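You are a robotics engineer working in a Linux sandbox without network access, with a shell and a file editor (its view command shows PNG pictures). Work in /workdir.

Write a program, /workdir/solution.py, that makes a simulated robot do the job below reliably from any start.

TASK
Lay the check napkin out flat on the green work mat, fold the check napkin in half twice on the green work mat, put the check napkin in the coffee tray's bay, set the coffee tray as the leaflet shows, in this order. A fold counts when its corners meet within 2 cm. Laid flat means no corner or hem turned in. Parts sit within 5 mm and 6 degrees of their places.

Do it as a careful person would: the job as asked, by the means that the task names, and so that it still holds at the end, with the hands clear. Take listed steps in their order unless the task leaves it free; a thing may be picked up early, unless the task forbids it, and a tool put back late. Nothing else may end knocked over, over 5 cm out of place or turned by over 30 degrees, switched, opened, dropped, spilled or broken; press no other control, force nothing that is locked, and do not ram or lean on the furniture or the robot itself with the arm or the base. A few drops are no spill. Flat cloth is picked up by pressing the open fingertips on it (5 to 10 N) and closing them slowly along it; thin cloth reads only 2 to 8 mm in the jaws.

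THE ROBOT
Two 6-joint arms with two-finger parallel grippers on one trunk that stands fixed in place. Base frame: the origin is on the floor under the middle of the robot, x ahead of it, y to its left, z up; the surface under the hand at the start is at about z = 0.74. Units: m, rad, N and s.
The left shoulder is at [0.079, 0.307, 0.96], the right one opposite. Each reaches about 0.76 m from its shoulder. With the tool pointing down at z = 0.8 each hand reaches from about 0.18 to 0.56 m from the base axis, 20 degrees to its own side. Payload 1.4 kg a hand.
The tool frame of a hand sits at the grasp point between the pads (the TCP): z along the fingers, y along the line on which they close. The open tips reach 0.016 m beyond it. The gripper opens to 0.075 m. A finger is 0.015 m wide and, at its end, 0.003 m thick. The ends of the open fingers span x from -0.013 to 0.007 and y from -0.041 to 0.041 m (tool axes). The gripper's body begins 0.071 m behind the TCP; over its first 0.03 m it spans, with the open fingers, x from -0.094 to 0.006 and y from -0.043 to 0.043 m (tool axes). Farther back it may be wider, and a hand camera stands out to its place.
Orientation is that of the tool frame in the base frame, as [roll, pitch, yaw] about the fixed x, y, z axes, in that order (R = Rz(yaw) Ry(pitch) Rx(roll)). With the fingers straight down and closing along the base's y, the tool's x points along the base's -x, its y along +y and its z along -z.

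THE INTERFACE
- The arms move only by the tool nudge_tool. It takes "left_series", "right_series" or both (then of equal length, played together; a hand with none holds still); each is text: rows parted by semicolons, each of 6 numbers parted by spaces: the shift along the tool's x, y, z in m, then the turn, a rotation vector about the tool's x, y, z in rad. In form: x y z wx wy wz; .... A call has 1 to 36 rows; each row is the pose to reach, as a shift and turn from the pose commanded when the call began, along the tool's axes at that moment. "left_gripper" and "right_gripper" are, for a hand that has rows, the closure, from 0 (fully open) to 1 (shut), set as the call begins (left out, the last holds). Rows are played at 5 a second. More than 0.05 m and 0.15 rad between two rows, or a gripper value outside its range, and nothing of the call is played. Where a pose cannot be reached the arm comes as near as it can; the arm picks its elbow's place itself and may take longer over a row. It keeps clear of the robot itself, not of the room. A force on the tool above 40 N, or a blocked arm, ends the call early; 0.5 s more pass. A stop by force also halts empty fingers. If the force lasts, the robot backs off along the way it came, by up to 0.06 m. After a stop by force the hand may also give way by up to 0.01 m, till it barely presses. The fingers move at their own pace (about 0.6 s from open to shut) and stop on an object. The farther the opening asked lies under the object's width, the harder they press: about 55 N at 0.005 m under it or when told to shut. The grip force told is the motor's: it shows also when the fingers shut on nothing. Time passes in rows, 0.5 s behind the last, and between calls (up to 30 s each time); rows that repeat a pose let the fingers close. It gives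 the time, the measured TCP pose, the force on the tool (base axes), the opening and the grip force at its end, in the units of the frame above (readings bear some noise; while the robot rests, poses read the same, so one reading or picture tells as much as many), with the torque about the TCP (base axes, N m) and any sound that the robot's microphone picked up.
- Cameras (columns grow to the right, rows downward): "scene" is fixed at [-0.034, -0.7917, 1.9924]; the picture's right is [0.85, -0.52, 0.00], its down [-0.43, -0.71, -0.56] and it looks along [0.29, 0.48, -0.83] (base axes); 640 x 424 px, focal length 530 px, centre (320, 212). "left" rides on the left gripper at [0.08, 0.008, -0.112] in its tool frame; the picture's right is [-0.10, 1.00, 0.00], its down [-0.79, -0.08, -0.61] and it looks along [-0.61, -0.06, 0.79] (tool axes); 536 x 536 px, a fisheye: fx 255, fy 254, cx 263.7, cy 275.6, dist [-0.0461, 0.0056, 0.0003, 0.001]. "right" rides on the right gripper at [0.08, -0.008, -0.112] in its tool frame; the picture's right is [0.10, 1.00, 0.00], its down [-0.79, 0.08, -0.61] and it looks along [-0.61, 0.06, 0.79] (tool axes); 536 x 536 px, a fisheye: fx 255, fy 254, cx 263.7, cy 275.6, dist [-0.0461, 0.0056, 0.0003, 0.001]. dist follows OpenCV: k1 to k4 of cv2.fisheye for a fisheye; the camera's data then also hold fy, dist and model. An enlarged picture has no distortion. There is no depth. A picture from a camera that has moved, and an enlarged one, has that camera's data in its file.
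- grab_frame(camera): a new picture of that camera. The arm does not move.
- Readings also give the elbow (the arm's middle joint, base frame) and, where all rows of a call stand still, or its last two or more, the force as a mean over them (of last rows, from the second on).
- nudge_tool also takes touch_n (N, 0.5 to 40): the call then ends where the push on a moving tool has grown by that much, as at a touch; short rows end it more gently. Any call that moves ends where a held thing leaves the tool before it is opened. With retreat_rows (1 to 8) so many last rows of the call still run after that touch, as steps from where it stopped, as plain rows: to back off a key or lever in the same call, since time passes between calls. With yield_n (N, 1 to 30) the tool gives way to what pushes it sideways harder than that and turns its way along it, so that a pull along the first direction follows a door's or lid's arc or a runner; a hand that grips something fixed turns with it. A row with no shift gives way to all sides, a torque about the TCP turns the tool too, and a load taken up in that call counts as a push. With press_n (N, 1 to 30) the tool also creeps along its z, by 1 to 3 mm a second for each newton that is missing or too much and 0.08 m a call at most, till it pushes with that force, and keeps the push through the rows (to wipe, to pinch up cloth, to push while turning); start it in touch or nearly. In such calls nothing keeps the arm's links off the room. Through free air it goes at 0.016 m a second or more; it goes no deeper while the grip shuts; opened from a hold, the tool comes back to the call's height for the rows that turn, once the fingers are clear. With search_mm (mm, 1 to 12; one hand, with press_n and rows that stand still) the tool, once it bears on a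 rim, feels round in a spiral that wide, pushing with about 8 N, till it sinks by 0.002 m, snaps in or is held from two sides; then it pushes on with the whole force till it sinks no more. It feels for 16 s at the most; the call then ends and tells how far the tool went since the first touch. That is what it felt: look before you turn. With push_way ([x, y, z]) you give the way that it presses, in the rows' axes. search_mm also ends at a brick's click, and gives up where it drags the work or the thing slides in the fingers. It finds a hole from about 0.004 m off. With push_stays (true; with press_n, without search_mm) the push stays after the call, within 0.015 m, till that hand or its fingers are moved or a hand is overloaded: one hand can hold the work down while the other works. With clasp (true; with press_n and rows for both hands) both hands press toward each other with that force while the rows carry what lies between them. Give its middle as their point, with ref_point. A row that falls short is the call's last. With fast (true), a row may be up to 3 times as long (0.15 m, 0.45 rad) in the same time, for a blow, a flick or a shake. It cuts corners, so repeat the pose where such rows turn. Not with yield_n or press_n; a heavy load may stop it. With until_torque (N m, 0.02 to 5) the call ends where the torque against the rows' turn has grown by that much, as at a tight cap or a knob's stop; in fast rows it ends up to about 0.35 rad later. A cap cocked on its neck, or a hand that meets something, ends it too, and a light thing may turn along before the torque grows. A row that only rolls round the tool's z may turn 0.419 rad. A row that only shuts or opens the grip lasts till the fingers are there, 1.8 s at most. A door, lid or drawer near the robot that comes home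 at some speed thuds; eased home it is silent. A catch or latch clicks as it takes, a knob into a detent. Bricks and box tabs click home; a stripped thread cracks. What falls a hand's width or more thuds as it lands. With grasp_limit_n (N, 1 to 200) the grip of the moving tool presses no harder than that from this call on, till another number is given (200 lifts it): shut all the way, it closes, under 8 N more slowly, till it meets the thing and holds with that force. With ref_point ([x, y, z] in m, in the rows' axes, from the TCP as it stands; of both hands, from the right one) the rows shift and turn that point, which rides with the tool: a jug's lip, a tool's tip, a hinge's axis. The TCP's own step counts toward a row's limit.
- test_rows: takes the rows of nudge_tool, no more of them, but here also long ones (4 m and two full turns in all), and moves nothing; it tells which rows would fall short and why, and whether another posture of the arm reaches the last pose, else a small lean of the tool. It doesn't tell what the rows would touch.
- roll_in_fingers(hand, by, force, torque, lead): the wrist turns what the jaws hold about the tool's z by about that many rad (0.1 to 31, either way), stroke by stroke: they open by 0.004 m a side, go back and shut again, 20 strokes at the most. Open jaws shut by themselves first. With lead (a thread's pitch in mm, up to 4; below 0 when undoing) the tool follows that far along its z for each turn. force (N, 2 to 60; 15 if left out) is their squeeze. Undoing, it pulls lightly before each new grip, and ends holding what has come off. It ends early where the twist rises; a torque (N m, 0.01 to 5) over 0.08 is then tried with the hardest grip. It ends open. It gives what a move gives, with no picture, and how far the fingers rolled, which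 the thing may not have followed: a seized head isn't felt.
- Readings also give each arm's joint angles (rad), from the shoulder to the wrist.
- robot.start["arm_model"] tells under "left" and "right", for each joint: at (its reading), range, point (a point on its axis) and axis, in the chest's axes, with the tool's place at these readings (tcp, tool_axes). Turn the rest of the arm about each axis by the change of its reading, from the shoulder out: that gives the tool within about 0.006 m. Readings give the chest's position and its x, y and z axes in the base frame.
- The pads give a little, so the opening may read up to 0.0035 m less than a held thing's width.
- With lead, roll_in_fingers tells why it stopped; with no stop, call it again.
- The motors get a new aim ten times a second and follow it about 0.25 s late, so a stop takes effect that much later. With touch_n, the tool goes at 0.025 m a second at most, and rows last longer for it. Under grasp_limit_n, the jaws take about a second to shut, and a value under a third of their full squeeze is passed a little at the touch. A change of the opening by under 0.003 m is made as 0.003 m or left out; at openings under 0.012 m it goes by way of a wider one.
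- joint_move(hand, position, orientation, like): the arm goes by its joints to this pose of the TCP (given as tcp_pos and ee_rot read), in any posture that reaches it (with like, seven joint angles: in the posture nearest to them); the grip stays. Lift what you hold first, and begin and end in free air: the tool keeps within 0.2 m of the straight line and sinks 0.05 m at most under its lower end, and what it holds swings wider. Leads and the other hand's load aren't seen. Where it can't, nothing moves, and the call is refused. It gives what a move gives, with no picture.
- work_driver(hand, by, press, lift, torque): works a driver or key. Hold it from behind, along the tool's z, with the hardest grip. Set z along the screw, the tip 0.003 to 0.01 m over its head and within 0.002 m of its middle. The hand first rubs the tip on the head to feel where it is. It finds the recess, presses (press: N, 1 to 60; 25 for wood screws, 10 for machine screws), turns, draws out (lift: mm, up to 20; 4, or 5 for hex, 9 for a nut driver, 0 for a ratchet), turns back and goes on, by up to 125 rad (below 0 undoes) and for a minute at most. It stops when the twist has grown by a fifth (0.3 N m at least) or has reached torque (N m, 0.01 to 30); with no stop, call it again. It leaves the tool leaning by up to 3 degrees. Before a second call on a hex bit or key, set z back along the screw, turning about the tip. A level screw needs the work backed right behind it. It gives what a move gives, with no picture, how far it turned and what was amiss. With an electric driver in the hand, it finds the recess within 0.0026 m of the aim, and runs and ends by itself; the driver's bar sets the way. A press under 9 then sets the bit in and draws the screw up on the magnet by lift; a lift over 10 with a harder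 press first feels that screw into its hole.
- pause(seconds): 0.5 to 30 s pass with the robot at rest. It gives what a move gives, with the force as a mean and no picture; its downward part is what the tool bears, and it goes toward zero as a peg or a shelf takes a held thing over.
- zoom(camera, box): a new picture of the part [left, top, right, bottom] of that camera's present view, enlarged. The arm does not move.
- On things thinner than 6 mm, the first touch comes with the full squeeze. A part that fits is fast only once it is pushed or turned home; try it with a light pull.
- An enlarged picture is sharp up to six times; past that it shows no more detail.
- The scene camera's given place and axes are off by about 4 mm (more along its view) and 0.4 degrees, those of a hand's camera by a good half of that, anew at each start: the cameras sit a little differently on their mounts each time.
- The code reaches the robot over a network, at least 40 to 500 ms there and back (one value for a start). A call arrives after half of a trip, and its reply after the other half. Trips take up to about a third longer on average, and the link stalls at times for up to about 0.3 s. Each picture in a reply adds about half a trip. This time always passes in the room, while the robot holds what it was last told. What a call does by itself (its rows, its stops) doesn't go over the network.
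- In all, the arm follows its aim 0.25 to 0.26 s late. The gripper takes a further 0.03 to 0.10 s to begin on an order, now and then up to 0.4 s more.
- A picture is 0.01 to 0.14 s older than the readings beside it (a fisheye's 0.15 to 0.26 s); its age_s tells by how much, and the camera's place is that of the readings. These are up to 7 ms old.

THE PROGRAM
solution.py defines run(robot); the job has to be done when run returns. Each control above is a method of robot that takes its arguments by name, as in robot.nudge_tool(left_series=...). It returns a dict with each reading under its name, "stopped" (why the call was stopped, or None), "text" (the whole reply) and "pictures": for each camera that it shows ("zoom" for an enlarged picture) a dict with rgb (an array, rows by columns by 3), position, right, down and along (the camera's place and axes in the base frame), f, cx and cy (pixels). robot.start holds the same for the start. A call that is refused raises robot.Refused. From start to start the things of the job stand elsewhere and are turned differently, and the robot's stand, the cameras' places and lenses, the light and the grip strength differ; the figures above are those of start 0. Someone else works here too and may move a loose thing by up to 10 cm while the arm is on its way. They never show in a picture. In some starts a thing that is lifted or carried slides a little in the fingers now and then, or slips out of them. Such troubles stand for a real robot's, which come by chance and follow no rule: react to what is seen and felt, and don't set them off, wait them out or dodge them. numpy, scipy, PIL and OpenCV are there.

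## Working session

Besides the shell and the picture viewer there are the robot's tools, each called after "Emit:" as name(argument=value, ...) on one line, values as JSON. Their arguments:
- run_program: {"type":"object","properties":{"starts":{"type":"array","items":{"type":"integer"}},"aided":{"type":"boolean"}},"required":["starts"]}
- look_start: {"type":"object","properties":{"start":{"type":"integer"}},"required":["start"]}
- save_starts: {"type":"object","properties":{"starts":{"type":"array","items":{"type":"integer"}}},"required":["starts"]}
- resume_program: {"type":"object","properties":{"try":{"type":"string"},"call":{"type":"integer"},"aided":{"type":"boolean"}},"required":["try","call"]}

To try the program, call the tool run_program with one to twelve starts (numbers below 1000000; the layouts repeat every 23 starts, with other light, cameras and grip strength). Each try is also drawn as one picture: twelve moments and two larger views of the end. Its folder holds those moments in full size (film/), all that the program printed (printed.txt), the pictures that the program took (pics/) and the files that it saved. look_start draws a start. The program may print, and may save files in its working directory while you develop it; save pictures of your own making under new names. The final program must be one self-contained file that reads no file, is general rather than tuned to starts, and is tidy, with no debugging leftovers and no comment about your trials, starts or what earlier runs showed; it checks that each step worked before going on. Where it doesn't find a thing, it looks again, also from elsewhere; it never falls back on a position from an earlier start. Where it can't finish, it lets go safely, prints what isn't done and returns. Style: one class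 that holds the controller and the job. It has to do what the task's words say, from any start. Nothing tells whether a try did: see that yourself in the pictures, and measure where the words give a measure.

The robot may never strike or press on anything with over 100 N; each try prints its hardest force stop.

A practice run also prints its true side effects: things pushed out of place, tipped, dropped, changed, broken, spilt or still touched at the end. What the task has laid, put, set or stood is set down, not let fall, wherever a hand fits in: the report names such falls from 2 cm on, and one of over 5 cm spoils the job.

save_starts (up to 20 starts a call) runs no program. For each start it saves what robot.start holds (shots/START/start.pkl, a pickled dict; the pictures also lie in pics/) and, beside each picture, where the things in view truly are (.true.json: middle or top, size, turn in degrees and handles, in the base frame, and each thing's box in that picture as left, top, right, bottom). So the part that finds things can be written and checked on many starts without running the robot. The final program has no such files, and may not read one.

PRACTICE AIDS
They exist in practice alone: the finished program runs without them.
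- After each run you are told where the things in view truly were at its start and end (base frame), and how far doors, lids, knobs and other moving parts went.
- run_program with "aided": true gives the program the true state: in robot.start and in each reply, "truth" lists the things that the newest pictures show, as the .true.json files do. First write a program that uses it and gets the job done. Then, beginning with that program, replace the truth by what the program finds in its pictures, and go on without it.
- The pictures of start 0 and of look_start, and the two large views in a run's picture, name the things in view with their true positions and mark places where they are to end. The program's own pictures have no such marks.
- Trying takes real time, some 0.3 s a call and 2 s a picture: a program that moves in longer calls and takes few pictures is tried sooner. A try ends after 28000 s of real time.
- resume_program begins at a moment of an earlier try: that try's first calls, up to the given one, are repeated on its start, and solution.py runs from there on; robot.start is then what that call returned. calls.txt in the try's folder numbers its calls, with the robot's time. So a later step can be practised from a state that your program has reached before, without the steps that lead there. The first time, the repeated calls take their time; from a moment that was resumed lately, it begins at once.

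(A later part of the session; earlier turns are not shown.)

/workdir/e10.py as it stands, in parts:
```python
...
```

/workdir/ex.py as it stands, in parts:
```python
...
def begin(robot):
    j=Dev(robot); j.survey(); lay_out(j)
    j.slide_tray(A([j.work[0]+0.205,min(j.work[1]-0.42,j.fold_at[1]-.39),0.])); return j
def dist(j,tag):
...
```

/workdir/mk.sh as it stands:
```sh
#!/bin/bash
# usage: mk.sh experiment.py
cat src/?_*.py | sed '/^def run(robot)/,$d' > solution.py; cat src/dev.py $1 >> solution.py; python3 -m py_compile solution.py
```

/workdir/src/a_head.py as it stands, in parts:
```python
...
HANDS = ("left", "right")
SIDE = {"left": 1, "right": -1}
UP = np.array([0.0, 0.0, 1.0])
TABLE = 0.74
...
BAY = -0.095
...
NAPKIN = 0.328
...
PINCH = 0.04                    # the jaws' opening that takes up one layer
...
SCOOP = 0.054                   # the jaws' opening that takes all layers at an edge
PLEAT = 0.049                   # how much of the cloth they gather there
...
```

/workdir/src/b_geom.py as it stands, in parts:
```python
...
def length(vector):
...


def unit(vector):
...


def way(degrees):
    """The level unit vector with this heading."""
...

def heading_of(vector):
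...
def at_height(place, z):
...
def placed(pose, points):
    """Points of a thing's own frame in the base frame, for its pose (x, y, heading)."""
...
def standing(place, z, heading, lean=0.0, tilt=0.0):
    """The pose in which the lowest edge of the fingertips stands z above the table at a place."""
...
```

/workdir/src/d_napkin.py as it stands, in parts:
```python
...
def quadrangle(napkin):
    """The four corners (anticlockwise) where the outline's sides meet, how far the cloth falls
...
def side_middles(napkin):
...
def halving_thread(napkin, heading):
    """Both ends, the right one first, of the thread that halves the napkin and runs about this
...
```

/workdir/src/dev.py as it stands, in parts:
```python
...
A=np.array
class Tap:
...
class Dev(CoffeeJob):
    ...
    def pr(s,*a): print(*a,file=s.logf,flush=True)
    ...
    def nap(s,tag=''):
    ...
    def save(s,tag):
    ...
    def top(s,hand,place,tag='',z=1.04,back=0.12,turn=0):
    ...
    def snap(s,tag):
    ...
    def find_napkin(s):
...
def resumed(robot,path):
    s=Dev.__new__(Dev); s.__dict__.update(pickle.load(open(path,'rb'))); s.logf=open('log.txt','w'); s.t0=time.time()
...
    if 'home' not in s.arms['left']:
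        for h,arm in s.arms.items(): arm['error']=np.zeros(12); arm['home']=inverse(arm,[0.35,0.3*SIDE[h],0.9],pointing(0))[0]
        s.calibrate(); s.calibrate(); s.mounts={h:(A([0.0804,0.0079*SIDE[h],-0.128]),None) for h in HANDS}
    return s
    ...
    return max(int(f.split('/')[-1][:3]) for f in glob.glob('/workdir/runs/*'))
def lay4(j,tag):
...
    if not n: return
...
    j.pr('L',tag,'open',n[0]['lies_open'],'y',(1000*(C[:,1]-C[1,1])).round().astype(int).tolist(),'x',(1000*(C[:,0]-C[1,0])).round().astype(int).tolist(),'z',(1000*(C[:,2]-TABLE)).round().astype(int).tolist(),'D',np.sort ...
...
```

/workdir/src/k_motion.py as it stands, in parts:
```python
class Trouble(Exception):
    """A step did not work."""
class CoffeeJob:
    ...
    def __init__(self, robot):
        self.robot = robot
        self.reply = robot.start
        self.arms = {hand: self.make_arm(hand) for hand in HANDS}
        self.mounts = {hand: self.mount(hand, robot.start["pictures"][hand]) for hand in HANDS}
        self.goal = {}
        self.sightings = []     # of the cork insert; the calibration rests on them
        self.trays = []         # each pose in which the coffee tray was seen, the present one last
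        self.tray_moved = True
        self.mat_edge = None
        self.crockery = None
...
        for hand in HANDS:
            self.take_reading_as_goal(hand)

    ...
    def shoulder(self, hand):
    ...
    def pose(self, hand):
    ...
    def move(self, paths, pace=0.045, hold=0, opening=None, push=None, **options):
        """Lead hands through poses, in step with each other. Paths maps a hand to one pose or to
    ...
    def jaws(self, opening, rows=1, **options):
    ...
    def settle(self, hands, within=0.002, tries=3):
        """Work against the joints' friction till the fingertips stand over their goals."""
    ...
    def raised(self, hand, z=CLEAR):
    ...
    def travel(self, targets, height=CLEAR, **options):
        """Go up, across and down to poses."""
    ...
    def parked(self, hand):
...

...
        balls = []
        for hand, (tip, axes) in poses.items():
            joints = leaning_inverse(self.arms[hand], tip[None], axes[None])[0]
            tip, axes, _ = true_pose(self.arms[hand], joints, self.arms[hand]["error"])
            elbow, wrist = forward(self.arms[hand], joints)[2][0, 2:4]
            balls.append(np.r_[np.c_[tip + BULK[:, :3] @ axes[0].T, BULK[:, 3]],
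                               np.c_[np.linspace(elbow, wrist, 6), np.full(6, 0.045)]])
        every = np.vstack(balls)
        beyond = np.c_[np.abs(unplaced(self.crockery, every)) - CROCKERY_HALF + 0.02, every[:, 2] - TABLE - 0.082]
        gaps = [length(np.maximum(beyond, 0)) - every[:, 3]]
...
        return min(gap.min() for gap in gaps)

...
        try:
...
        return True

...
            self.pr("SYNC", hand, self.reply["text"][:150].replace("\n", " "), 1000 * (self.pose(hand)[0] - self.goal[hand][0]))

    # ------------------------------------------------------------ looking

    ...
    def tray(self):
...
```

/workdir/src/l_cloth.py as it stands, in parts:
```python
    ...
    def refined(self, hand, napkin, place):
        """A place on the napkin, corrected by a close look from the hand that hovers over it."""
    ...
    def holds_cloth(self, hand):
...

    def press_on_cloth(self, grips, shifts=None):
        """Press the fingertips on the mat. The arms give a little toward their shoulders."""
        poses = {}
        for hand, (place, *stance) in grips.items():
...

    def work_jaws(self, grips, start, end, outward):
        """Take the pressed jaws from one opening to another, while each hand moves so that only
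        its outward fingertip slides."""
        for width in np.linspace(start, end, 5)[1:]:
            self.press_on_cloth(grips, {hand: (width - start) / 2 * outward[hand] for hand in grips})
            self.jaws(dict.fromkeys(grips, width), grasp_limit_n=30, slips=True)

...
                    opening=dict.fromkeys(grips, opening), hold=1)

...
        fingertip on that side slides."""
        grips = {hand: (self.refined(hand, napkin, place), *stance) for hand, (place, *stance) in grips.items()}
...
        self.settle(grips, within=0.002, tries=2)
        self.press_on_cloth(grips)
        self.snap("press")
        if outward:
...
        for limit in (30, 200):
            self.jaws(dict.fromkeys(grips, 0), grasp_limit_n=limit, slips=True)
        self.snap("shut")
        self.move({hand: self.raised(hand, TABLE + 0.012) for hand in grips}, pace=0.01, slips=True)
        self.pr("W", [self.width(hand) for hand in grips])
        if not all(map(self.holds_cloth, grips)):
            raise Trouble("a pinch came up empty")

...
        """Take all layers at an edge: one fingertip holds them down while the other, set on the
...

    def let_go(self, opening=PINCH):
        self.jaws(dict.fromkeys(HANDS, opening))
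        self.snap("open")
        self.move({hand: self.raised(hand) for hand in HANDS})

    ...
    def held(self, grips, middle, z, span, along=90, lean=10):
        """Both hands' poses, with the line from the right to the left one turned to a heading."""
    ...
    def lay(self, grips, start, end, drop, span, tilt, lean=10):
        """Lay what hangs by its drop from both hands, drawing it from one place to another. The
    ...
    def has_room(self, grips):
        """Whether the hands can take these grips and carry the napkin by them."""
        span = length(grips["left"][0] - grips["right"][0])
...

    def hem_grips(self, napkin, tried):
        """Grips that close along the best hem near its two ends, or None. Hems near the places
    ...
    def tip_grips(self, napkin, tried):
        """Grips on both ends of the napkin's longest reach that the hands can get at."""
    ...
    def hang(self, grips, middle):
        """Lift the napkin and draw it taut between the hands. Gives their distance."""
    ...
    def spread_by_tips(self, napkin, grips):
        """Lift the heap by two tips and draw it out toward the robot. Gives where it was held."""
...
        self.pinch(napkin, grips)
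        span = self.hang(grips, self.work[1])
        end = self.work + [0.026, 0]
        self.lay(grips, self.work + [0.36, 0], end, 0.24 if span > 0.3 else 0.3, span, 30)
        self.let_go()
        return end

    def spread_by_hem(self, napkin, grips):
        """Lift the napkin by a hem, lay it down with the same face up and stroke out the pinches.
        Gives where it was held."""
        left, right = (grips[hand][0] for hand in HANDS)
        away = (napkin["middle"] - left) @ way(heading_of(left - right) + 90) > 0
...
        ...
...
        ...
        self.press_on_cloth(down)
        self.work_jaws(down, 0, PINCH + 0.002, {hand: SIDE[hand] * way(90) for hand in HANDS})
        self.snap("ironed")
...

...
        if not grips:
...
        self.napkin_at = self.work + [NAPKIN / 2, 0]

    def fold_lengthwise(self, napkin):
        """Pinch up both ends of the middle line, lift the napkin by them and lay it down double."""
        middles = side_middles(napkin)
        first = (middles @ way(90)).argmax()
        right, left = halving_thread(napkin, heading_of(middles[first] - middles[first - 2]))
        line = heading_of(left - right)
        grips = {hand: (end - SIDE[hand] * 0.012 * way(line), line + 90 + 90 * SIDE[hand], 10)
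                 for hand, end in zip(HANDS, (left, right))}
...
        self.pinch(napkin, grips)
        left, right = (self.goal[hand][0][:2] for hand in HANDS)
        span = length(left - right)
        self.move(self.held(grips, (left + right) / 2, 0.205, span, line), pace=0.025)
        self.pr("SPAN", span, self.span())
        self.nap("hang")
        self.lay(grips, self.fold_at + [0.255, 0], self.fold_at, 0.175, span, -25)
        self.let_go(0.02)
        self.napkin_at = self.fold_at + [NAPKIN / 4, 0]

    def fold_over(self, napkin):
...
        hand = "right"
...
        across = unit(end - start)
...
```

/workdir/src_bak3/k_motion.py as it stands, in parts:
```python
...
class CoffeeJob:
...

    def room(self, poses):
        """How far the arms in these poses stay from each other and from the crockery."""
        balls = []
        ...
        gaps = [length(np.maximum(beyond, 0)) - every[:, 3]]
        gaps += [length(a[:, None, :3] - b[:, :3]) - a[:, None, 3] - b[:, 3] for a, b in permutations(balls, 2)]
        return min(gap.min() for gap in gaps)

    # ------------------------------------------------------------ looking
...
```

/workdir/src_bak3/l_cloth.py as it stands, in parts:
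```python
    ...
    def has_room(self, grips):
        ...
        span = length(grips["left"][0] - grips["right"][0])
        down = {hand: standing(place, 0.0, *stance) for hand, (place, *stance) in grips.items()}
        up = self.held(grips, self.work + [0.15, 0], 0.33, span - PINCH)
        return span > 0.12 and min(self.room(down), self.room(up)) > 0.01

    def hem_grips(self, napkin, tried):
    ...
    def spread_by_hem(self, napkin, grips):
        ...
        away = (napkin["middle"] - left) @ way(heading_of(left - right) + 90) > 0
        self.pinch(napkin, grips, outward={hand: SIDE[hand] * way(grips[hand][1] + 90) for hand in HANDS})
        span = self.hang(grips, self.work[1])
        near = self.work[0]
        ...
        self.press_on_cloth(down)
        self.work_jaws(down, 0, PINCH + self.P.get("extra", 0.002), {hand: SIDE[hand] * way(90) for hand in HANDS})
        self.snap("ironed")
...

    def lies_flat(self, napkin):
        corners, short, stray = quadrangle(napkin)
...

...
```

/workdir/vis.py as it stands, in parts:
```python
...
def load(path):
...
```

```bash
cd /workdir; cp -r src src_bak3
python3 - <<'E'
s=open('src/l_cloth.py').read()
def sub(a,b,new):
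    global s
    i=s.index(a); k=s.index(b,i) if b else len(s); s=s[:i]+new+s[k:]
sub('    def press_on_cloth','    def let_go','''    def press_on_cloth(self, grips, shifts=None):
        """Press the fingertips on the mat. The arms give a little toward their shoulders."""
        poses = {}
        for hand, (place, *stance) in grips.items():
            place = place + 0.002 * unit(place - self.shoulder(hand)) + (shifts[hand] if shifts else 0)
            poses[hand] = standing(place, 0.002, *stance)
        self.move(poses, pace=0.015, push=dict.fromkeys(grips, -7 * UP), slips=True)

    def work_jaws(self, grips, start, end, outward):
        """Take the pressed jaws from one opening to another, while each hand moves so that only
        its outward fingertip slides."""
        for width in np.linspace(start, end, 5)[1:]:
            self.press_on_cloth(grips, {hand: (width - start) / 2 * outward[hand] for hand in grips})
            self.jaws(dict.fromkeys(grips, width), grasp_limit_n=30, slips=True)

    def hover(self, grips, opening):
        """Go over grips, which map a hand to (place, heading, lean[, tilt]), to look closely."""
        poses = {hand: standing(place, 0.085, *stance) for hand, (place, *stance) in grips.items()}
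        self.travel({**{hand: self.parked(hand) for hand in HANDS}, **poses},
                    opening=dict.fromkeys(grips, opening), hold=1)

    def pinch(self, napkin, grips, outward=None):
        """Pinch up the napkin at the grips over which the hands hover. With outward, only the
        fingertip on that side slides."""
        grips = {hand: (self.refined(hand, napkin, place), *stance) for hand, (place, *stance) in grips.items()}
        self.move({hand: standing(place, 0.022, *stance) for hand, (place, *stance) in grips.items()}, pace=0.03)
        self.settle(grips, within=0.002, tries=2)
        self.press_on_cloth(grips)
        self.snap("press")
        if outward:
            self.work_jaws(grips, SCOOP, 0, outward)
        for limit in (30, 200):
            self.jaws(dict.fromkeys(grips, 0), grasp_limit_n=limit, slips=True)
        self.snap("shut")
        self.move({hand: self.raised(hand, TABLE + 0.012) for hand in grips}, pace=0.01, slips=True)
        self.pr("W", [self.width(hand) for hand in grips])
        if not all(map(self.holds_cloth, grips)):
            raise Trouble("a pinch came up empty")

    def scoop(self, napkin, edge, inward, heading):
        """Take all layers at an edge: one fingertip holds them down while the other, set on the
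        mat beside them, pushes them up against it. Gives the place of the grip."""
        grips = {"right": (edge + (PLEAT - SCOOP / 2) * inward, heading, 0, 2.5 * inward @ way(heading + 90))}
        self.hover(grips, SCOOP)
        self.pinch(napkin, grips, {"right": -inward})
        return self.goal["right"][0][:2]

    def glide(self, places, z, *stance):
        """Lead the right hand's fingertips through places, keeping them closely at one height."""
        extra = self.goal["right"][0][2] - self.pose("right")[0][2]
        for place in places:
            self.move({"right": standing(place, z + np.clip(extra, -0.004, 0.008), *stance)}, pace=0.015)
            extra += 0.6 * (standing(place, z, *stance)[0][2] - self.pose("right")[0][2])

''')
s=s.replace('''        down = {hand: standing(place, 0.0, *stance) for hand, (place, *stance) in grips.items()}
        up = self.held(grips, self.work + [0.15, 0], 0.33, span - PINCH)
        return span > 0.12 and min(self.room(down), self.room(up)) > 0.01
''','''        poses = [{hand: standing(place, z, *stance) for hand, (place, *stance) in grips.items()} for z in (0, 0.11)]
        poses.append(self.held(grips, self.work + [0.15, 0], 0.33, span - PINCH))
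        return span > 0.12 and all(self.room(pose, spare=0.025) > 0.008 for pose in poses)
''')
s=s.replace('''        self.pinch(napkin, grips)
        span = self.hang(grips, self.work[1])
        end = self.work''','''        self.hover(grips, PINCH)
        self.pinch(napkin, grips)
        span = self.hang(grips, self.work[1])
        end = self.work''')
s=s.replace('''        self.pinch(napkin, grips, outward={hand: SIDE[hand] * way(grips[hand][1] + 90) for hand in HANDS})
''','''        self.hover(grips, PINCH)
        self.pinch(napkin, {"left": grips["left"]})
        tip, axes = self.goal["left"]
        self.move({"left": (at_height(tip[:2] + 0.015 * unit(right - left), TABLE + 0.04), axes)}, pace=0.015)
        self.pinch(napkin, {"right": grips["right"]})
''')
s=s.replace('PINCH + self.P.get("extra", 0.002)','PINCH + 0.002')
sub('    def lies_flat',None,'''    def spread(self, napkin):
        """One pass toward lying flat: by a hem if one can be had, else by two tips."""
        grips, spread = self.hem_grips(napkin, self.tried), self.spread_by_hem
        if not grips:
            grips, spread = self.tip_grips(napkin, self.tried), self.spread_by_tips
        self.tried = self.tried[-3:] + [(grips["left"][0] + grips["right"][0]) / 2]
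        self.tried = [spread(napkin, grips)]
        self.napkin_at = self.work + [NAPKIN / 2, 0]

    def fold_lengthwise(self, napkin):
        """Pinch up both ends of the middle line, lift the napkin by them and lay it down double."""
        middles = side_middles(napkin)
        first = (middles @ way(90)).argmax()
        right, left = halving_thread(napkin, heading_of(middles[first] - middles[first - 2]))
        line = heading_of(left - right)
        grips = {hand: (end - SIDE[hand] * 0.012 * way(line), line + 90 + 90 * SIDE[hand], 10)
                 for hand, end in zip(HANDS, (left, right))}
        self.hover(grips, PINCH)
        self.pinch(napkin, grips)
        left, right = (self.goal[hand][0][:2] for hand in HANDS)
        span = length(left - right)
        self.move(self.held(grips, (left + right) / 2, 0.205, span, line), pace=0.025)
        self.pr("SPAN", span, self.span())
        self.nap("hang")
        self.lay(grips, self.fold_at + [0.255, 0], self.fold_at, 0.175, span, -25)
        self.let_go(0.02)
        self.napkin_at = self.fold_at + [NAPKIN / 4, 0]

    def fold_over(self, napkin):
        """Carry one end of the doubled napkin over onto the other and stroke it out. The outer
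        layer has the longer way round the fold, so the end at which it stands out is taken."""
        hand = "right"
        right, left = sorted(side_middles(napkin), key=lambda middle: middle[1])[::3]
        heading = heading_of(left - right) - 90
        near, far = halving_thread(napkin, heading)
        fold, hems = sorted(side_middles(napkin), key=lambda middle: middle[0])[::3]
        self.pr("SLANT %.0f" % (2000 * (far - hems - near + fold) @ unit(left - right)))
        start, end = (right, left) if (far - hems - near + fold) @ (left - right) > 0 else (left, right)
        across = unit(end - start)
        landing = end - (PLEAT + 0.002) * across
        self.hover({hand: (landing, heading)}, SCOOP)
        landing = self.refined(hand, napkin, landing)
        grip = self.scoop(napkin, start, across, heading)
        radius = length(landing - grip) / 2
        self.move({hand: [standing(grip + (1 - np.cos(angle)) / 2 * (landing - grip),
                                   0.013 + 0.85 * radius * np.sin(angle) ** 1.3, heading)
                          for angle in np.radians([15, 35, 60, 90, 120, 145, 165, 180])]}, pace=0.02)
        self.snap("down")
        self.lay4("down")
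        self.jaws({hand: 0.05})
        stance = self.stance(hand, landing + 0.09 * across, [(heading, 0)], (TABLE + 0.01,)) or (heading, 45)
        self.glide([landing + ahead * across for ahead in (0.006, 0.03, 0.055, 0.085)], 0.013, *stance)
        self.snap("swept")
        self.lay4("swept")
        corner = landing + (PLEAT - 0.012) * across + 0.062 * way(heading)
        stance = self.stance(hand, corner, [(heading, 0)], (TABLE,)) or (heading, 45)
        self.travel({hand: standing(corner - 0.04 * across, 0.018, *stance)}, TABLE + 0.055, opening={hand: 0})
        self.glide([corner - back * across for back in (0.03, 0.015, 0)], 0.013, *stance)
        self.lay4("stroked")
        self.press_on_cloth({hand: (corner, *stance)})
        self.move({hand: self.raised(hand)})
        self.napkin_at = end - NAPKIN / 4 * across

    def put_in_bay(self, napkin):
        """Take the folded napkin by its far hems, turn it to the right and draw it over the rim
        into the bay. Held by its hems, its layers can't shift."""
        hand = "right"
        folds, hems = sorted(side_middles(napkin), key=lambda middle: middle[0])[::3]
        heading = heading_of(hems - folds) + 90
        grip = self.scoop(napkin, hems, unit(folds - hems), heading)
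        self.travel({hand: standing(grip + [0.01, 0], 0.06, heading)}, TABLE + 0.06, pace=0.022)
        left = way(self.tray[2] + 90)
        end = placed(self.tray, [BAY, 0]) - (NAPKIN / 4 - PLEAT) * left
        rim = end + 0.19 * left
        turned = grip + min(length(rim - grip) / 2, 0.1) * unit(rim - grip) + [0.03, 0]
        self.move({hand: [standing(turned, 0.06, (heading + 2 * self.tray[2]) / 3)] + [
            standing(place, z, self.tray[2]) for place, z in ((rim, 0.06), (end + 0.04 * left, 0.06), (end, 0.026))]},
            pace=0.022)
        self.jaws({hand: 0.06})
        self.move({hand: self.raised(hand)})

    def folds_in(self, napkin):
        """How many even folds the napkin's outline shows, or None where it isn't neat."""
        corners, short, stray = quadrangle(napkin)
        sides = np.sort(length(corners - np.roll(corners, 1, 0)))
        self.pr("QUAD area %.2f" % napkin["area"], corners.round(3).tolist(), "short", short.round(3), "stray %.3f" % stray, "sides", sides.round(3))
        for folds, (parts, leeway) in enumerate((([1, 1, 1, 1], 0.009), ([2, 2, 1, 1], 0.012), ([2, 2, 2, 2], 0.016))):
            if max(short.max(), stray) < leeway and np.abs(sides - NAPKIN / np.array(parts)).max() < leeway + 0.007:
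                return folds
        return None

    def release_napkin(self):
        """After a failed step: set the napkin down, open the jaws and take the hands apart."""
        apart = 0.02 * unit((self.pose("left")[0] - self.pose("right")[0]) * [1, 1, 0])
        if self.room(self.goal) < 0.03:
            self.attempt(self.move, {hand: (tip + SIDE[hand] * apart, axes) for hand, (tip, axes) in self.goal.items()})
        holding = {hand: (at_height(tip, min(tip[2], TABLE + 0.03)), axes)
                   for hand, (tip, axes) in self.goal.items() if self.holds_cloth(hand)}
        if holding:
            self.attempt(self.move, holding, pace=0.03)
        self.attempt(self.let_go)
        self.withdraw()

    def do_napkin(self):
        """Flatten, fold and stow the napkin. A step that leaves it untidy starts this anew."""
        folds = None
        for _ in range(self.P.get("steps", 24)):
            try:
                napkin = self.find_napkin()
                seen = self.folds_in(napkin)
                folds = seen if seen == 0 or (folds is not None and seen in (folds, folds + 1)) else None
                self.lay4("folds %s" % folds)
                if folds == 2:
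                    return self.put_in_bay(napkin)
                {None: self.spread, 0: self.fold_lengthwise, 1: self.fold_over}[folds](napkin)
            except Trouble as trouble:
                self.pr("FAILED", trouble)
                self.release_napkin()
        raise Trouble("the napkin doesn't come out neat")
''')
open('src/l_cloth.py','w').write(s)

s=open('src/k_motion.py').read()
s=s.replace('''    def room(self, poses):
        """How far the arms in these poses stay from each other and from the crockery."""''','''    def room(self, poses, spare=0.0):
        """How far the arms in these poses stay from the crockery and, less a spare, from each other."""''')
s=s.replace('''        gaps += [length(a[:, None, :3] - b[:, :3]) - a[:, None, 3] - b[:, 3] for a, b in permutations(balls, 2)]
        return min(gap.min() for gap in gaps)
''','''        gaps += [length(a[:, None, :3] - b[:, :3]) - a[:, None, 3] - b[:, 3] - spare for a, b in permutations(balls, 2)]
        return min(gap.min() for gap in gaps)

    def attempt(self, action, *arguments, **options):
        """Whether an action goes through."""
        try:
            action(*arguments, **options)
        except (Trouble, self.robot.Refused) as trouble:
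            self.pr("ATTEMPT", trouble)
            return False
        return True

    def withdraw(self):
        """Take the hands to their parking poses. A call that ended early has left the motors'
        aim unknown, so each is given its pose outright."""
        for hand in HANDS + HANDS[:1]:
            self.attempt(self.travel, {hand: self.parked(hand)})
        for hand, arm in self.arms.items():
            tcp, axes = arm["aim"]
            self.attempt(lambda: setattr(self, "reply", self.robot.joint_move(
                hand=hand, position=list(tcp), orientation=list(Rotation.from_matrix(axes).as_euler("xyz")),
                like=list(np.insert(arm["sent"], 2, 0)))))
            self.pr("SYNC", hand, self.reply["text"][:150].replace("\\n", " "), 1000 * (self.pose(hand)[0] - self.goal[hand][0]))
''')
s=s.replace('''        self.crockery = None
''','''        self.crockery = None
        self.tried = []         # where the napkin was last taken hold of
''')
open('src/k_motion.py','w').write(s)

s=open('src/dev.py').read()
s+='''def lay4(j,tag):
    n=[x for x in (j.truth['things'] if isinstance(j.truth,dict) else j.truth or []) if x['name']=='check napkin']
    if not n: return
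    C=A(n[0]['own_corners']); D=length(C[:,None]-C)[np.triu_indices(4,1)]
    j.pr('L',tag,'open',n[0]['lies_open'],'y',(1000*(C[:,1]-C[1,1])).round().astype(int).tolist(),'x',(1000*(C[:,0]-C[1,0])).round().astype(int).tolist(),'z',(1000*(C[:,2]-TABLE)).round().astype(int).tolist(),'D',np.sort(1000*D).round().astype(int).tolist(),'top %d'%(1000*(n[0]['top_z']-TABLE)),'hz %d'%(1000*(j.pose('right')[0][2]-TABLE)),'t',j.reply['clock'])
Dev.lay4=lay4
'''
s=s.replace("    s.robot=Tap(robot,s); s.robot.n=s.calls; s.reply=robot.start\n","    s.robot=Tap(robot,s); s.robot.n=s.calls; s.reply=robot.start; s.__dict__.setdefault('tried',[])\n")
open('src/dev.py','w').write(s)
s=open('ex.py').read().replace('j.fold_at[1]-.37','j.fold_at[1]-.39')
open('ex.py','w').write(s)
E
cat > e.py <<'E'
def run(robot):
    j=resumed(robot,'/workdir/runs/065_start6/state_v12.pkl'); j.P={'steps':6}
    j.withdraw()
    j.do_napkin(); j.top('right',placed(j.tray,[BAY,0]),'bay'); j.lay4('bay'); j.save('bay')
E
cat ex.py e.py > e10.py; ./mk.sh e10.py
cat > lr.sh <<'E'
#!/bin/bash
for d in $(for r in "$@"; do ls -d runs/${r}*; done); do echo == $d; grep -h "^L \|^TROUBLE\|SAVED [a-uw-z]\|^FAILED\|^SLANT\|^END\|^ATTEMPT${X:+\|$X}" $d/log.txt | cut -c1-${W:-170}; tail -n 2 $d/printed.txt | cut -c1-200; done
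E
```

```text
(no output)
```

Emit:
resume_program(try="065_start6", call=49, aided=true)

```text
start 6: the program crashed; ended at 337 s after 165 calls; force stops 0; side effects: none; picture: runs/076_start6/film.png
truly, at the start (base frame, m): check napkin middle [0.481, -0.065, 0.763], its own corners [[0.52, 0.063, 0.743], [0.489, -0.054, 0.74], [0.372, -0.16, 0.741], [0.527, -0.074, 0.751]], 20% lying open; green work mat top [0.52, -0.05, 0.74], turned 0.0 degrees; coffee tray's bay top [0.478, -0.372, 0.746], turned -104.0 degrees; coffee tray middle [0.57, -0.395, 0.75], turned -104.0 degrees; blue coffee beaker middle [0.364, 0.262, 0.771], turned -82.0 degrees; blue coffee beaker middle [0.459, 0.189, 0.771], turned -82.0 degrees; cream pourer middle [0.543, 0.2, 0.778], turned -82.0 degrees; small tumbler middle [0.532, 0.285, 0.782], turned -82.0 degrees; small tumbler middle [0.628, 0.212, 0.782], turned -82.0 degrees; yellow sugar pot middle [0.448, 0.273, 0.77], turned -82.0 degrees; sugar pot lid middle [0.375, 0.178, 0.759], turned -82.0 degrees; crockery tray middle [0.496, 0.237, 0.746], turned -82.0 degrees
truly, at the end (base frame, m): check napkin middle [0.435, -0.131, 0.742], its own corners [[0.261, 0.027, 0.745], [0.567, 0.012, 0.741], [0.6, -0.235, 0.741], [0.287, -0.305, 0.741]], 95% lying open; green work mat top [0.52, -0.05, 0.74], turned 0.0 degrees; coffee tray's bay top [0.398, -0.549, 0.746], turned -88.0 degrees; coffee tray middle [0.493, -0.546, 0.75], turned -88.0 degrees; blue coffee beaker middle [0.364, 0.262, 0.771], turned -82.0 degrees; blue coffee beaker middle [0.459, 0.189, 0.771], turned -82.0 degrees; cream pourer middle [0.543, 0.2, 0.778], turned -82.0 degrees; small tumbler middle [0.532, 0.285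, 0.782], turned -82.0 degrees; small tumbler middle [0.628, 0.212, 0.782], turned -82.0 degrees; yellow sugar pot middle [0.448, 0.273, 0.77], turned -82.0 degrees; sugar pot lid middle [0.375, 0.178, 0.759], turned -82.0 degrees; crockery tray middle [0.496, 0.237, 0.746], turned -82.0 degrees
Traceback (most recent call last):
  File "solution.py", line 1395, in run
    j.do_napkin(); j.top('right',placed(j.tray,[BAY,0]),'bay'); j.lay4('bay'); j.save('bay')
    ~~~~~~~~~~~^^
  File "solution.py", line 1292, in do_napkin
    raise Trouble("the napkin doesn't come out neat")
<run_path>.Trouble: the napkin doesn't come out neat
```

```bash
cd /workdir; X='^SYNC\|^W \|^SHIFT\|^QUAD' W=230 ./lr.sh 076; K=.8 python3 tops.py 076
```

```text
== runs/076_start6
SYNC left clock: 83.5 left_tcp_pos: [0.2529, 0.4467, 0.9901] left_ee_rot: [-3.135, 0.241, -2.77] left_contact_force: [-0.7, -1.1, -0.4] left_moment: [0.03, 0.03 [-1.1743  0.9997  0.7923]
SYNC right clock: 84.3 left_tcp_pos: [0.253, 0.4467, 0.9902] left_ee_rot: [-3.135, 0.241, -2.77] left_contact_force: [0.0, -0.5, -1.2] left_moment: [-0.01, 0.04, [ 1.5342 -0.9652 -2.3597]
QUAD area 0.61 [[0.293, -0.294], [0.379, -0.366], [0.564, -0.086], [0.32, 0.066]] short [0.006 0.009 0.011 0.006] stray 0.036 sides [0.112 0.288 0.335 0.362]
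L folds None open 0.6 y [158, 0, -278, -106] x [-247, 0, -177, -92] z [25, 1, 1, 2] D [140, 192, 294, 307, 330, 442] top 26 hz 297 t 87.0
SHIFT left [ 0.004  -0.0035] 0.97978705
W [0.0019]
SHIFT right [ 0.0114 -0.0029] 0.96234876
W [0.0016]
QUAD area 1.01 [[0.279, -0.298], [0.612, -0.298], [0.597, 0.026], [0.268, 0.026]] short [0.006 0.003 0.021 0.005] stray 0.016 sides [0.324 0.324 0.329 0.333]
L folds None open 0.95 y [37, 0, -288, -293] x [-303, 0, 42, -287] z [4, 1, 1, 1] D [291, 305, 329, 330, 410, 474] top 15 hz 298 t 137.7
SHIFT left [-0.0022 -0.0054] 0.953901
W [0.0019]
SHIFT right [-0.0112  0.0079] 0.9718008
W [0.0019]
TROUBLE an arm fell short [('left hand out of reach, approached as far as the arm can', "row 1 (row 1: the arm can't take that pose from this posture; short by 0.0 m and 0.052 rad)")]
FAILED an arm fell short
SYNC left clock: 191.2 left_tcp_pos: [0.2539, 0.447, 0.9839] left_ee_rot: [-3.121, 0.218, -2.772] left_contact_force: [-1.0, 0.1, -0.7] left_moment: [-0.04, -0. [-0.4321  0.8944 -5.1336]
SYNC right clock: 192.0 left_tcp_pos: [0.254, 0.447, 0.9839] left_ee_rot: [-3.121, 0.22, -2.773] left_contact_force: [0.0, 0.7, -1.2] left_moment: [0.02, 0.0, -0 [-1.2061 -1.1557  1.3173]
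QUAD area 0.93 [[0.291, -0.291], [0.595, -0.3], [0.595, 0.033], [0.291, 0.026]] short [0.024 0.004 0.017 0.004] stray 0.017 sides [0.304 0.304 0.317 0.334]
L folds None open 0.87 y [28, 0, -295, -256] x [-285, 0, 23, -262] z [6, 1, 1, 1] D [285, 286, 288, 296, 366, 446] top 26 hz 299 t 194.6
SHIFT left [-0.0013 -0.0052] 0.9580362
W [0.0019]
SHIFT right [-0.0188  0.0037] 0.96709645
W [0.0019]
TROUBLE an arm fell short [('left hand out of reach, approached as far as the arm can', "row 1 (row 1: the arm can't take that pose from this posture; short by 0.0 m and 0.052 rad)")]
FAILED an arm fell short
TROUBLE an arm fell short [('left hand out of reach, approached as far as the arm can', "row 1 (row 1: the arm can't take that pose from this posture; short by 0.0 m and 0.052 rad)")]
ATTEMPT an arm fell short
SYNC left clock: 245.8 left_tcp_pos: [0.2532, 0.4475, 0.9836] left_ee_rot: [-3.121, 0.217, -2.772] left_contact_force: [-0.1, -0.3, -2.3] left_moment: [0.02, -0 [-1.1679  1.3766 -5.4011]
SYNC right clock: 246.6 left_tcp_pos: [0.2533, 0.4474, 0.9837] left_ee_rot: [-3.121, 0.217, -2.772] left_contact_force: [-0.3, 0.3, -0.6] left_moment: [0.02, 0.0 [-0.4447 -0.0935  1.0319]
QUAD area 0.96 [[0.291, -0.292], [0.611, -0.3], [0.597, 0.036], [0.284, 0.023]] short [0.024 0.006 0.02  0.005] stray 0.017 sides [0.313 0.315 0.321 0.336]
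L folds None open 0.92 y [20, 0, -303, -263] x [-284, 0, 42, -260] z [5, 1, 1, 1] D [284, 285, 305, 306, 370, 459] top 19 hz 298 t 249.2
SHIFT left [ 0.002 -0.002] 0.979956
W [0.0019]
SHIFT right [0.0106 0.0044] 0.9795571
W [0.0016]
QUAD area 1.00 [[0.283, -0.305], [0.604, -0.275], [0.597, 0.043], [0.261, 0.03]] short [0.01  0.025 0.021 0.006] stray 0.017 sides [0.318 0.323 0.336 0.336]
L folds None open 0.95 y [14, 0, -247, -318] x [-306, 0, 33, -280] z [6, 1, 1, 1] D [249, 306, 321, 333, 424, 428] top 22 hz 298 t 298.1
SHIFT left [-0.002  -0.0053] 0.93293303
TROUBLE an arm fell short [('left hand out of reach, approached as far as the arm can', "row 4 (row 4: the arm would meet the robot's body; short by 0.006 m and 0.017 rad)")]
FAILED an arm fell short
SYNC left clock: 315.1 left_tcp_pos: [0.2537, 0.4454, 0.9873] left_ee_rot: [-3.129, 0.232, -2.77] left_contact_force: [-0.7, -1.5, -0.7] left_moment: [0.05, 0.0 [-0.5145 -0.3617 -1.9048]
SYNC right clock: 315.9 left_tcp_pos: [0.2537, 0.4454, 0.9874] left_ee_rot: [-3.129, 0.232, -2.77] left_contact_force: [0.1, -1.7, -0.6] left_moment: [0.0, 0.01, [-0.7628  0.5683  0.2273]
QUAD area 1.00 [[0.283, -0.305], [0.603, -0.275], [0.596, 0.042], [0.259, 0.03]] short [0.009 0.024 0.02  0.007] stray 0.017 sides [0.317 0.322 0.336 0.337]
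L folds None open 0.95 y [15, 0, -247, -317] x [-306, 0, 33, -280] z [5, 1, 1, 1] D [249, 306, 321, 333, 423, 428] top 22 hz 298 t 318.6
SHIFT left [-0.0028 -0.0048] 0.93330455
TROUBLE an arm fell short [('left hand out of reach, approached as far as the arm can', "row 4 (row 4: the arm would meet the robot's body; short by 0.004 m and 0.017 rad)")]
FAILED an arm fell short
SYNC left clock: 336.2 left_tcp_pos: [0.2537, 0.4458, 0.9878] left_ee_rot: [-3.135, 0.231, -2.77] left_contact_force: [-0.9, -0.9, -0.8] left_moment: [-0.03, -0 [-0.5791  0.168  -1.3941]
SYNC right clock: 337.0 left_tcp_pos: [0.2537, 0.4459, 0.9878] left_ee_rot: [-3.135, 0.231, -2.77] left_contact_force: [-0.3, -1.5, -0.7] left_moment: [0.02, 0.0 [-0.5897 -0.4065  0.4332]
    raise Trouble("the napkin doesn't come out neat")
<run_path>.Trouble: the napkin doesn't come out neat
```

View /workdir/v/a.png

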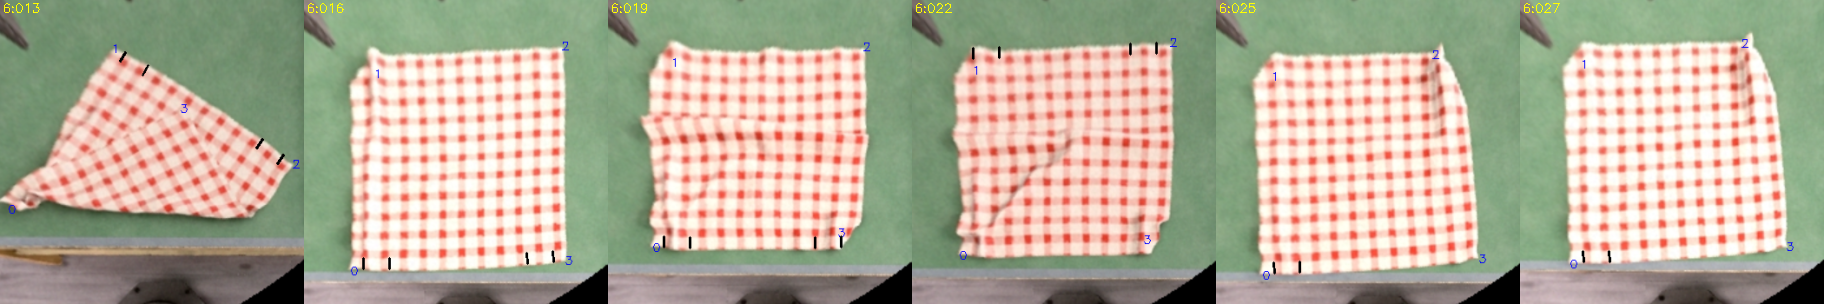

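```bash
cd /workdir; grep -B7 -A1 '^TROUBLE' runs/076_start6/log.txt | grep -v 'NAP\|SAVED' | cut -c1-150 | sed -n '1,9p;30,42p'; grep '^  hem' runs/076_start6/log.txt | cut -c1-150; python3 - <<'E'
import pickle,numpy as np
np.set_printoptions(precision=3,suppress=True)
d=pickle.load(open('runs/076_start6/state_v16.pkl','rb'))
for h in d['arms']: print(h,d['arms'][h]['low'],d['arms'][h]['high'],np.degrees(d['arms'][h]['error'][:6]))
s=pickle.load(open('shots/6/start.pkl','rb')); print(s['arm_model']['left']['range'])
E
grep -n 'nudge' runs/076_start6/calls.txt | sed -n '60,62p' | cut -c1-300
```

```text
  lay<spread_by_hem c109 t 166.4 140 r [ 0.649 -0.242  1.076] err [1. 3. 1.] F [-3.9, 0.6, -3.0] w 0.0019 27.2
  lay<spread_by_hem c110 t 171.3 149 l [ 0.297 -0.021  0.747] err [-0. -3.  1.] F [2.4, -1.7, -1.0] w 0.0019 32.2
  lay<spread_by_hem c110 t 171.3 149 r [ 0.296 -0.245  0.746] err [-1.  1.  0.] F [0.3, 0.3, 0.5] w 0.0019 27.6
  press_on_cloth<spread_by_hem c111 t 172.8 152 l [ 0.299 -0.02   0.741] err [ 1. -1. -1.] F [-2.3, 0.4, 5.2] w 0.0019 31.9
  press_on_cloth<spread_by_hem c111 t 172.8 152 r [ 0.299 -0.246  0.741] err [-1. -1. -1.] F [-0.4, -0.8, 5.3] w 0.0019 27.6
  press_on_cloth<work_jaws c112 t 173.7 154 l [ 0.3   -0.02   0.741] err [ 1. -6. -1.] F [0.5, -2.0, 8.5] w 0.0019 31.9
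  press_on_cloth<work_jaws c112 t 173.7 154 r [ 0.299 -0.248  0.741] err [-1.  3. -1.] F [-1.1, 1.1, 5.6] w 0.0019 27.2
TROUBLE an arm fell short [('left hand out of reach, approached as far as the arm can', "row 1 (row 1: the arm can't take that pose from this posture;
  jaws<work_jaws c113 t 179.7 162 l [ 0.298 -0.022  0.742] err [0. 0. 0.] F [0.0, 0.4, -0.3] w 0.0108 0.2
  hover<spread_by_hem c190 t 302.7 458 r [ 0.289 -0.262  0.824] err [-1.  1. -1.] F [-0.3, 0.1, 0.8] w 0.0392 0.0
  view 26 left refined
SHIFT left [-0.002  -0.0053] 0.93293303
  pinch<pinch c192 t 304.3 462 l [ 0.271 -0.012  0.761] err [-0.  1. -1.] F [-0.9, 1.8, -0.1] w 0.0394 0.1
TROUBLE an arm fell short [('left hand out of reach, approached as far as the arm can', "row 4 (row 4: the arm would meet the robot's body; short by 0
  press_on_cloth<pinch c193 t 305.8 465 l [ 0.271 -0.012  0.741] err [0. 0. 0.] F [1.6, 0.8, 7.6] w 0.0392 0.0
--
  hem 67 83 [(array([0.59 , 0.005]), 3, 40), (array([ 0.594, -0.208]), 0, 25)]
  hover<spread_by_hem c203 t 323.0 493 l [ 0.271 -0.008  0.825] err [ 0.  1. -0.] F [-0.3, 0.8, 0.4] w 0.0394 0.0
  hover<spread_by_hem c203 t 323.0 493 r [ 0.288 -0.26   0.825] err [-1. -1. -0.] F [0.3, 0.5, 1.0] w 0.0392 0.0
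  view 28 left refined
SHIFT left [-0.0028 -0.0048] 0.93330455
  pinch<pinch c205 t 324.6 496 l [ 0.27  -0.011  0.763] err [1. 2. 1.] F [-0.2, -0.5, 1.3] w 0.0394 0.0
  hem 118 15 [(array([ 0.531, -0.115]), -30, 40), (array([ 0.397, -0.323]), -37, 0)]
  hem 32 13 [(array([0.348, 0.051]), 31, 0), (array([ 0.52 , -0.067]), 56, 20)]
  hem 124 0 [(array([ 0.279, -0.01 ]), 0, 0), (array([ 0.288, -0.262]), 4, 0)]
  hem 99 84 [(array([ 0.594, -0.03 ]), -11, 40), (array([ 0.603, -0.258]), 2, 25)]
  hem 108 70 [(array([ 0.298, -0.008]), -1, 0), (array([ 0.299, -0.24 ]), 2, 0)]
  hem 105 70 [(array([ 0.296, -0.028]), 0, 0), (array([ 0.299, -0.24 ]), 2, 0)]
  hem 83 83 [(array([ 0.593, -0.022]), -7, 40), (array([ 0.59 , -0.256]), 1, 20)]
  hem 108 83 [(array([ 0.595, -0.012]), 1, 40), (array([ 0.602, -0.254]), 1, 25)]
  hem 103 140 [(array([ 0.293, -0.008]), -1, 0), (array([ 0.297, -0.226]), 1, 0)]
  hem 94 140 [(array([ 0.294, -0.005]), -1, 0), (array([ 0.297, -0.227]), 1, 0)]
  hem 121 1 [(array([ 0.273, -0.008]), 2, 0), (array([ 0.29 , -0.263]), 5, 0)]
  hem 120 1 [(array([ 0.273, -0.003]), 2, 0), (array([ 0.289, -0.26 ]), 5, 0)]
  hem 89 83 [(array([ 0.592, -0.01 ]), 0, 40), (array([ 0.595, -0.206]), 0, 25)]
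  hem 70 83 [(array([0.591, 0.003]), 2, 40), (array([ 0.595, -0.21 ]), 0, 25)]
  hem 123 71 [(array([ 0.271, -0.008]), 1, 0), (array([ 0.289, -0.26 ]), 5, 0)]
  hem 92 83 [(array([ 0.592, -0.009]), 0, 40), (array([ 0.594, -0.211]), 0, 25)]
  hem 67 83 [(array([0.59 , 0.005]), 3, 40), (array([ 0.594, -0.208]), 0, 25)]
left [-2.483 -1.436  0.485 -1.436  0.135 -1.999] [2.919 1.959 2.954 1.466 3.007 1.999] [ 0.075  0.053  0.254  3.154  1.318 -1.514]
right [-2.483 -1.436  0.485 -1.436  0.135 -1.999] [2.919 1.959 2.954 1.466 3.007 1.999] [ 0.073  0.139  0.217  1.275 -1.055 -3.066]
[[-2.58309, 3.01942], [-1.53589, 2.05949], [0.0, 0.0], [0.03491, 3.05433], [-1.53589, 1.53589], [0.03491, 3.10669], [-2.05949, 2.05949]]
77:77 118.5 s nudge_tool
78:78 123.1 s nudge_tool
79:79 124.8 s nudge_tool
```

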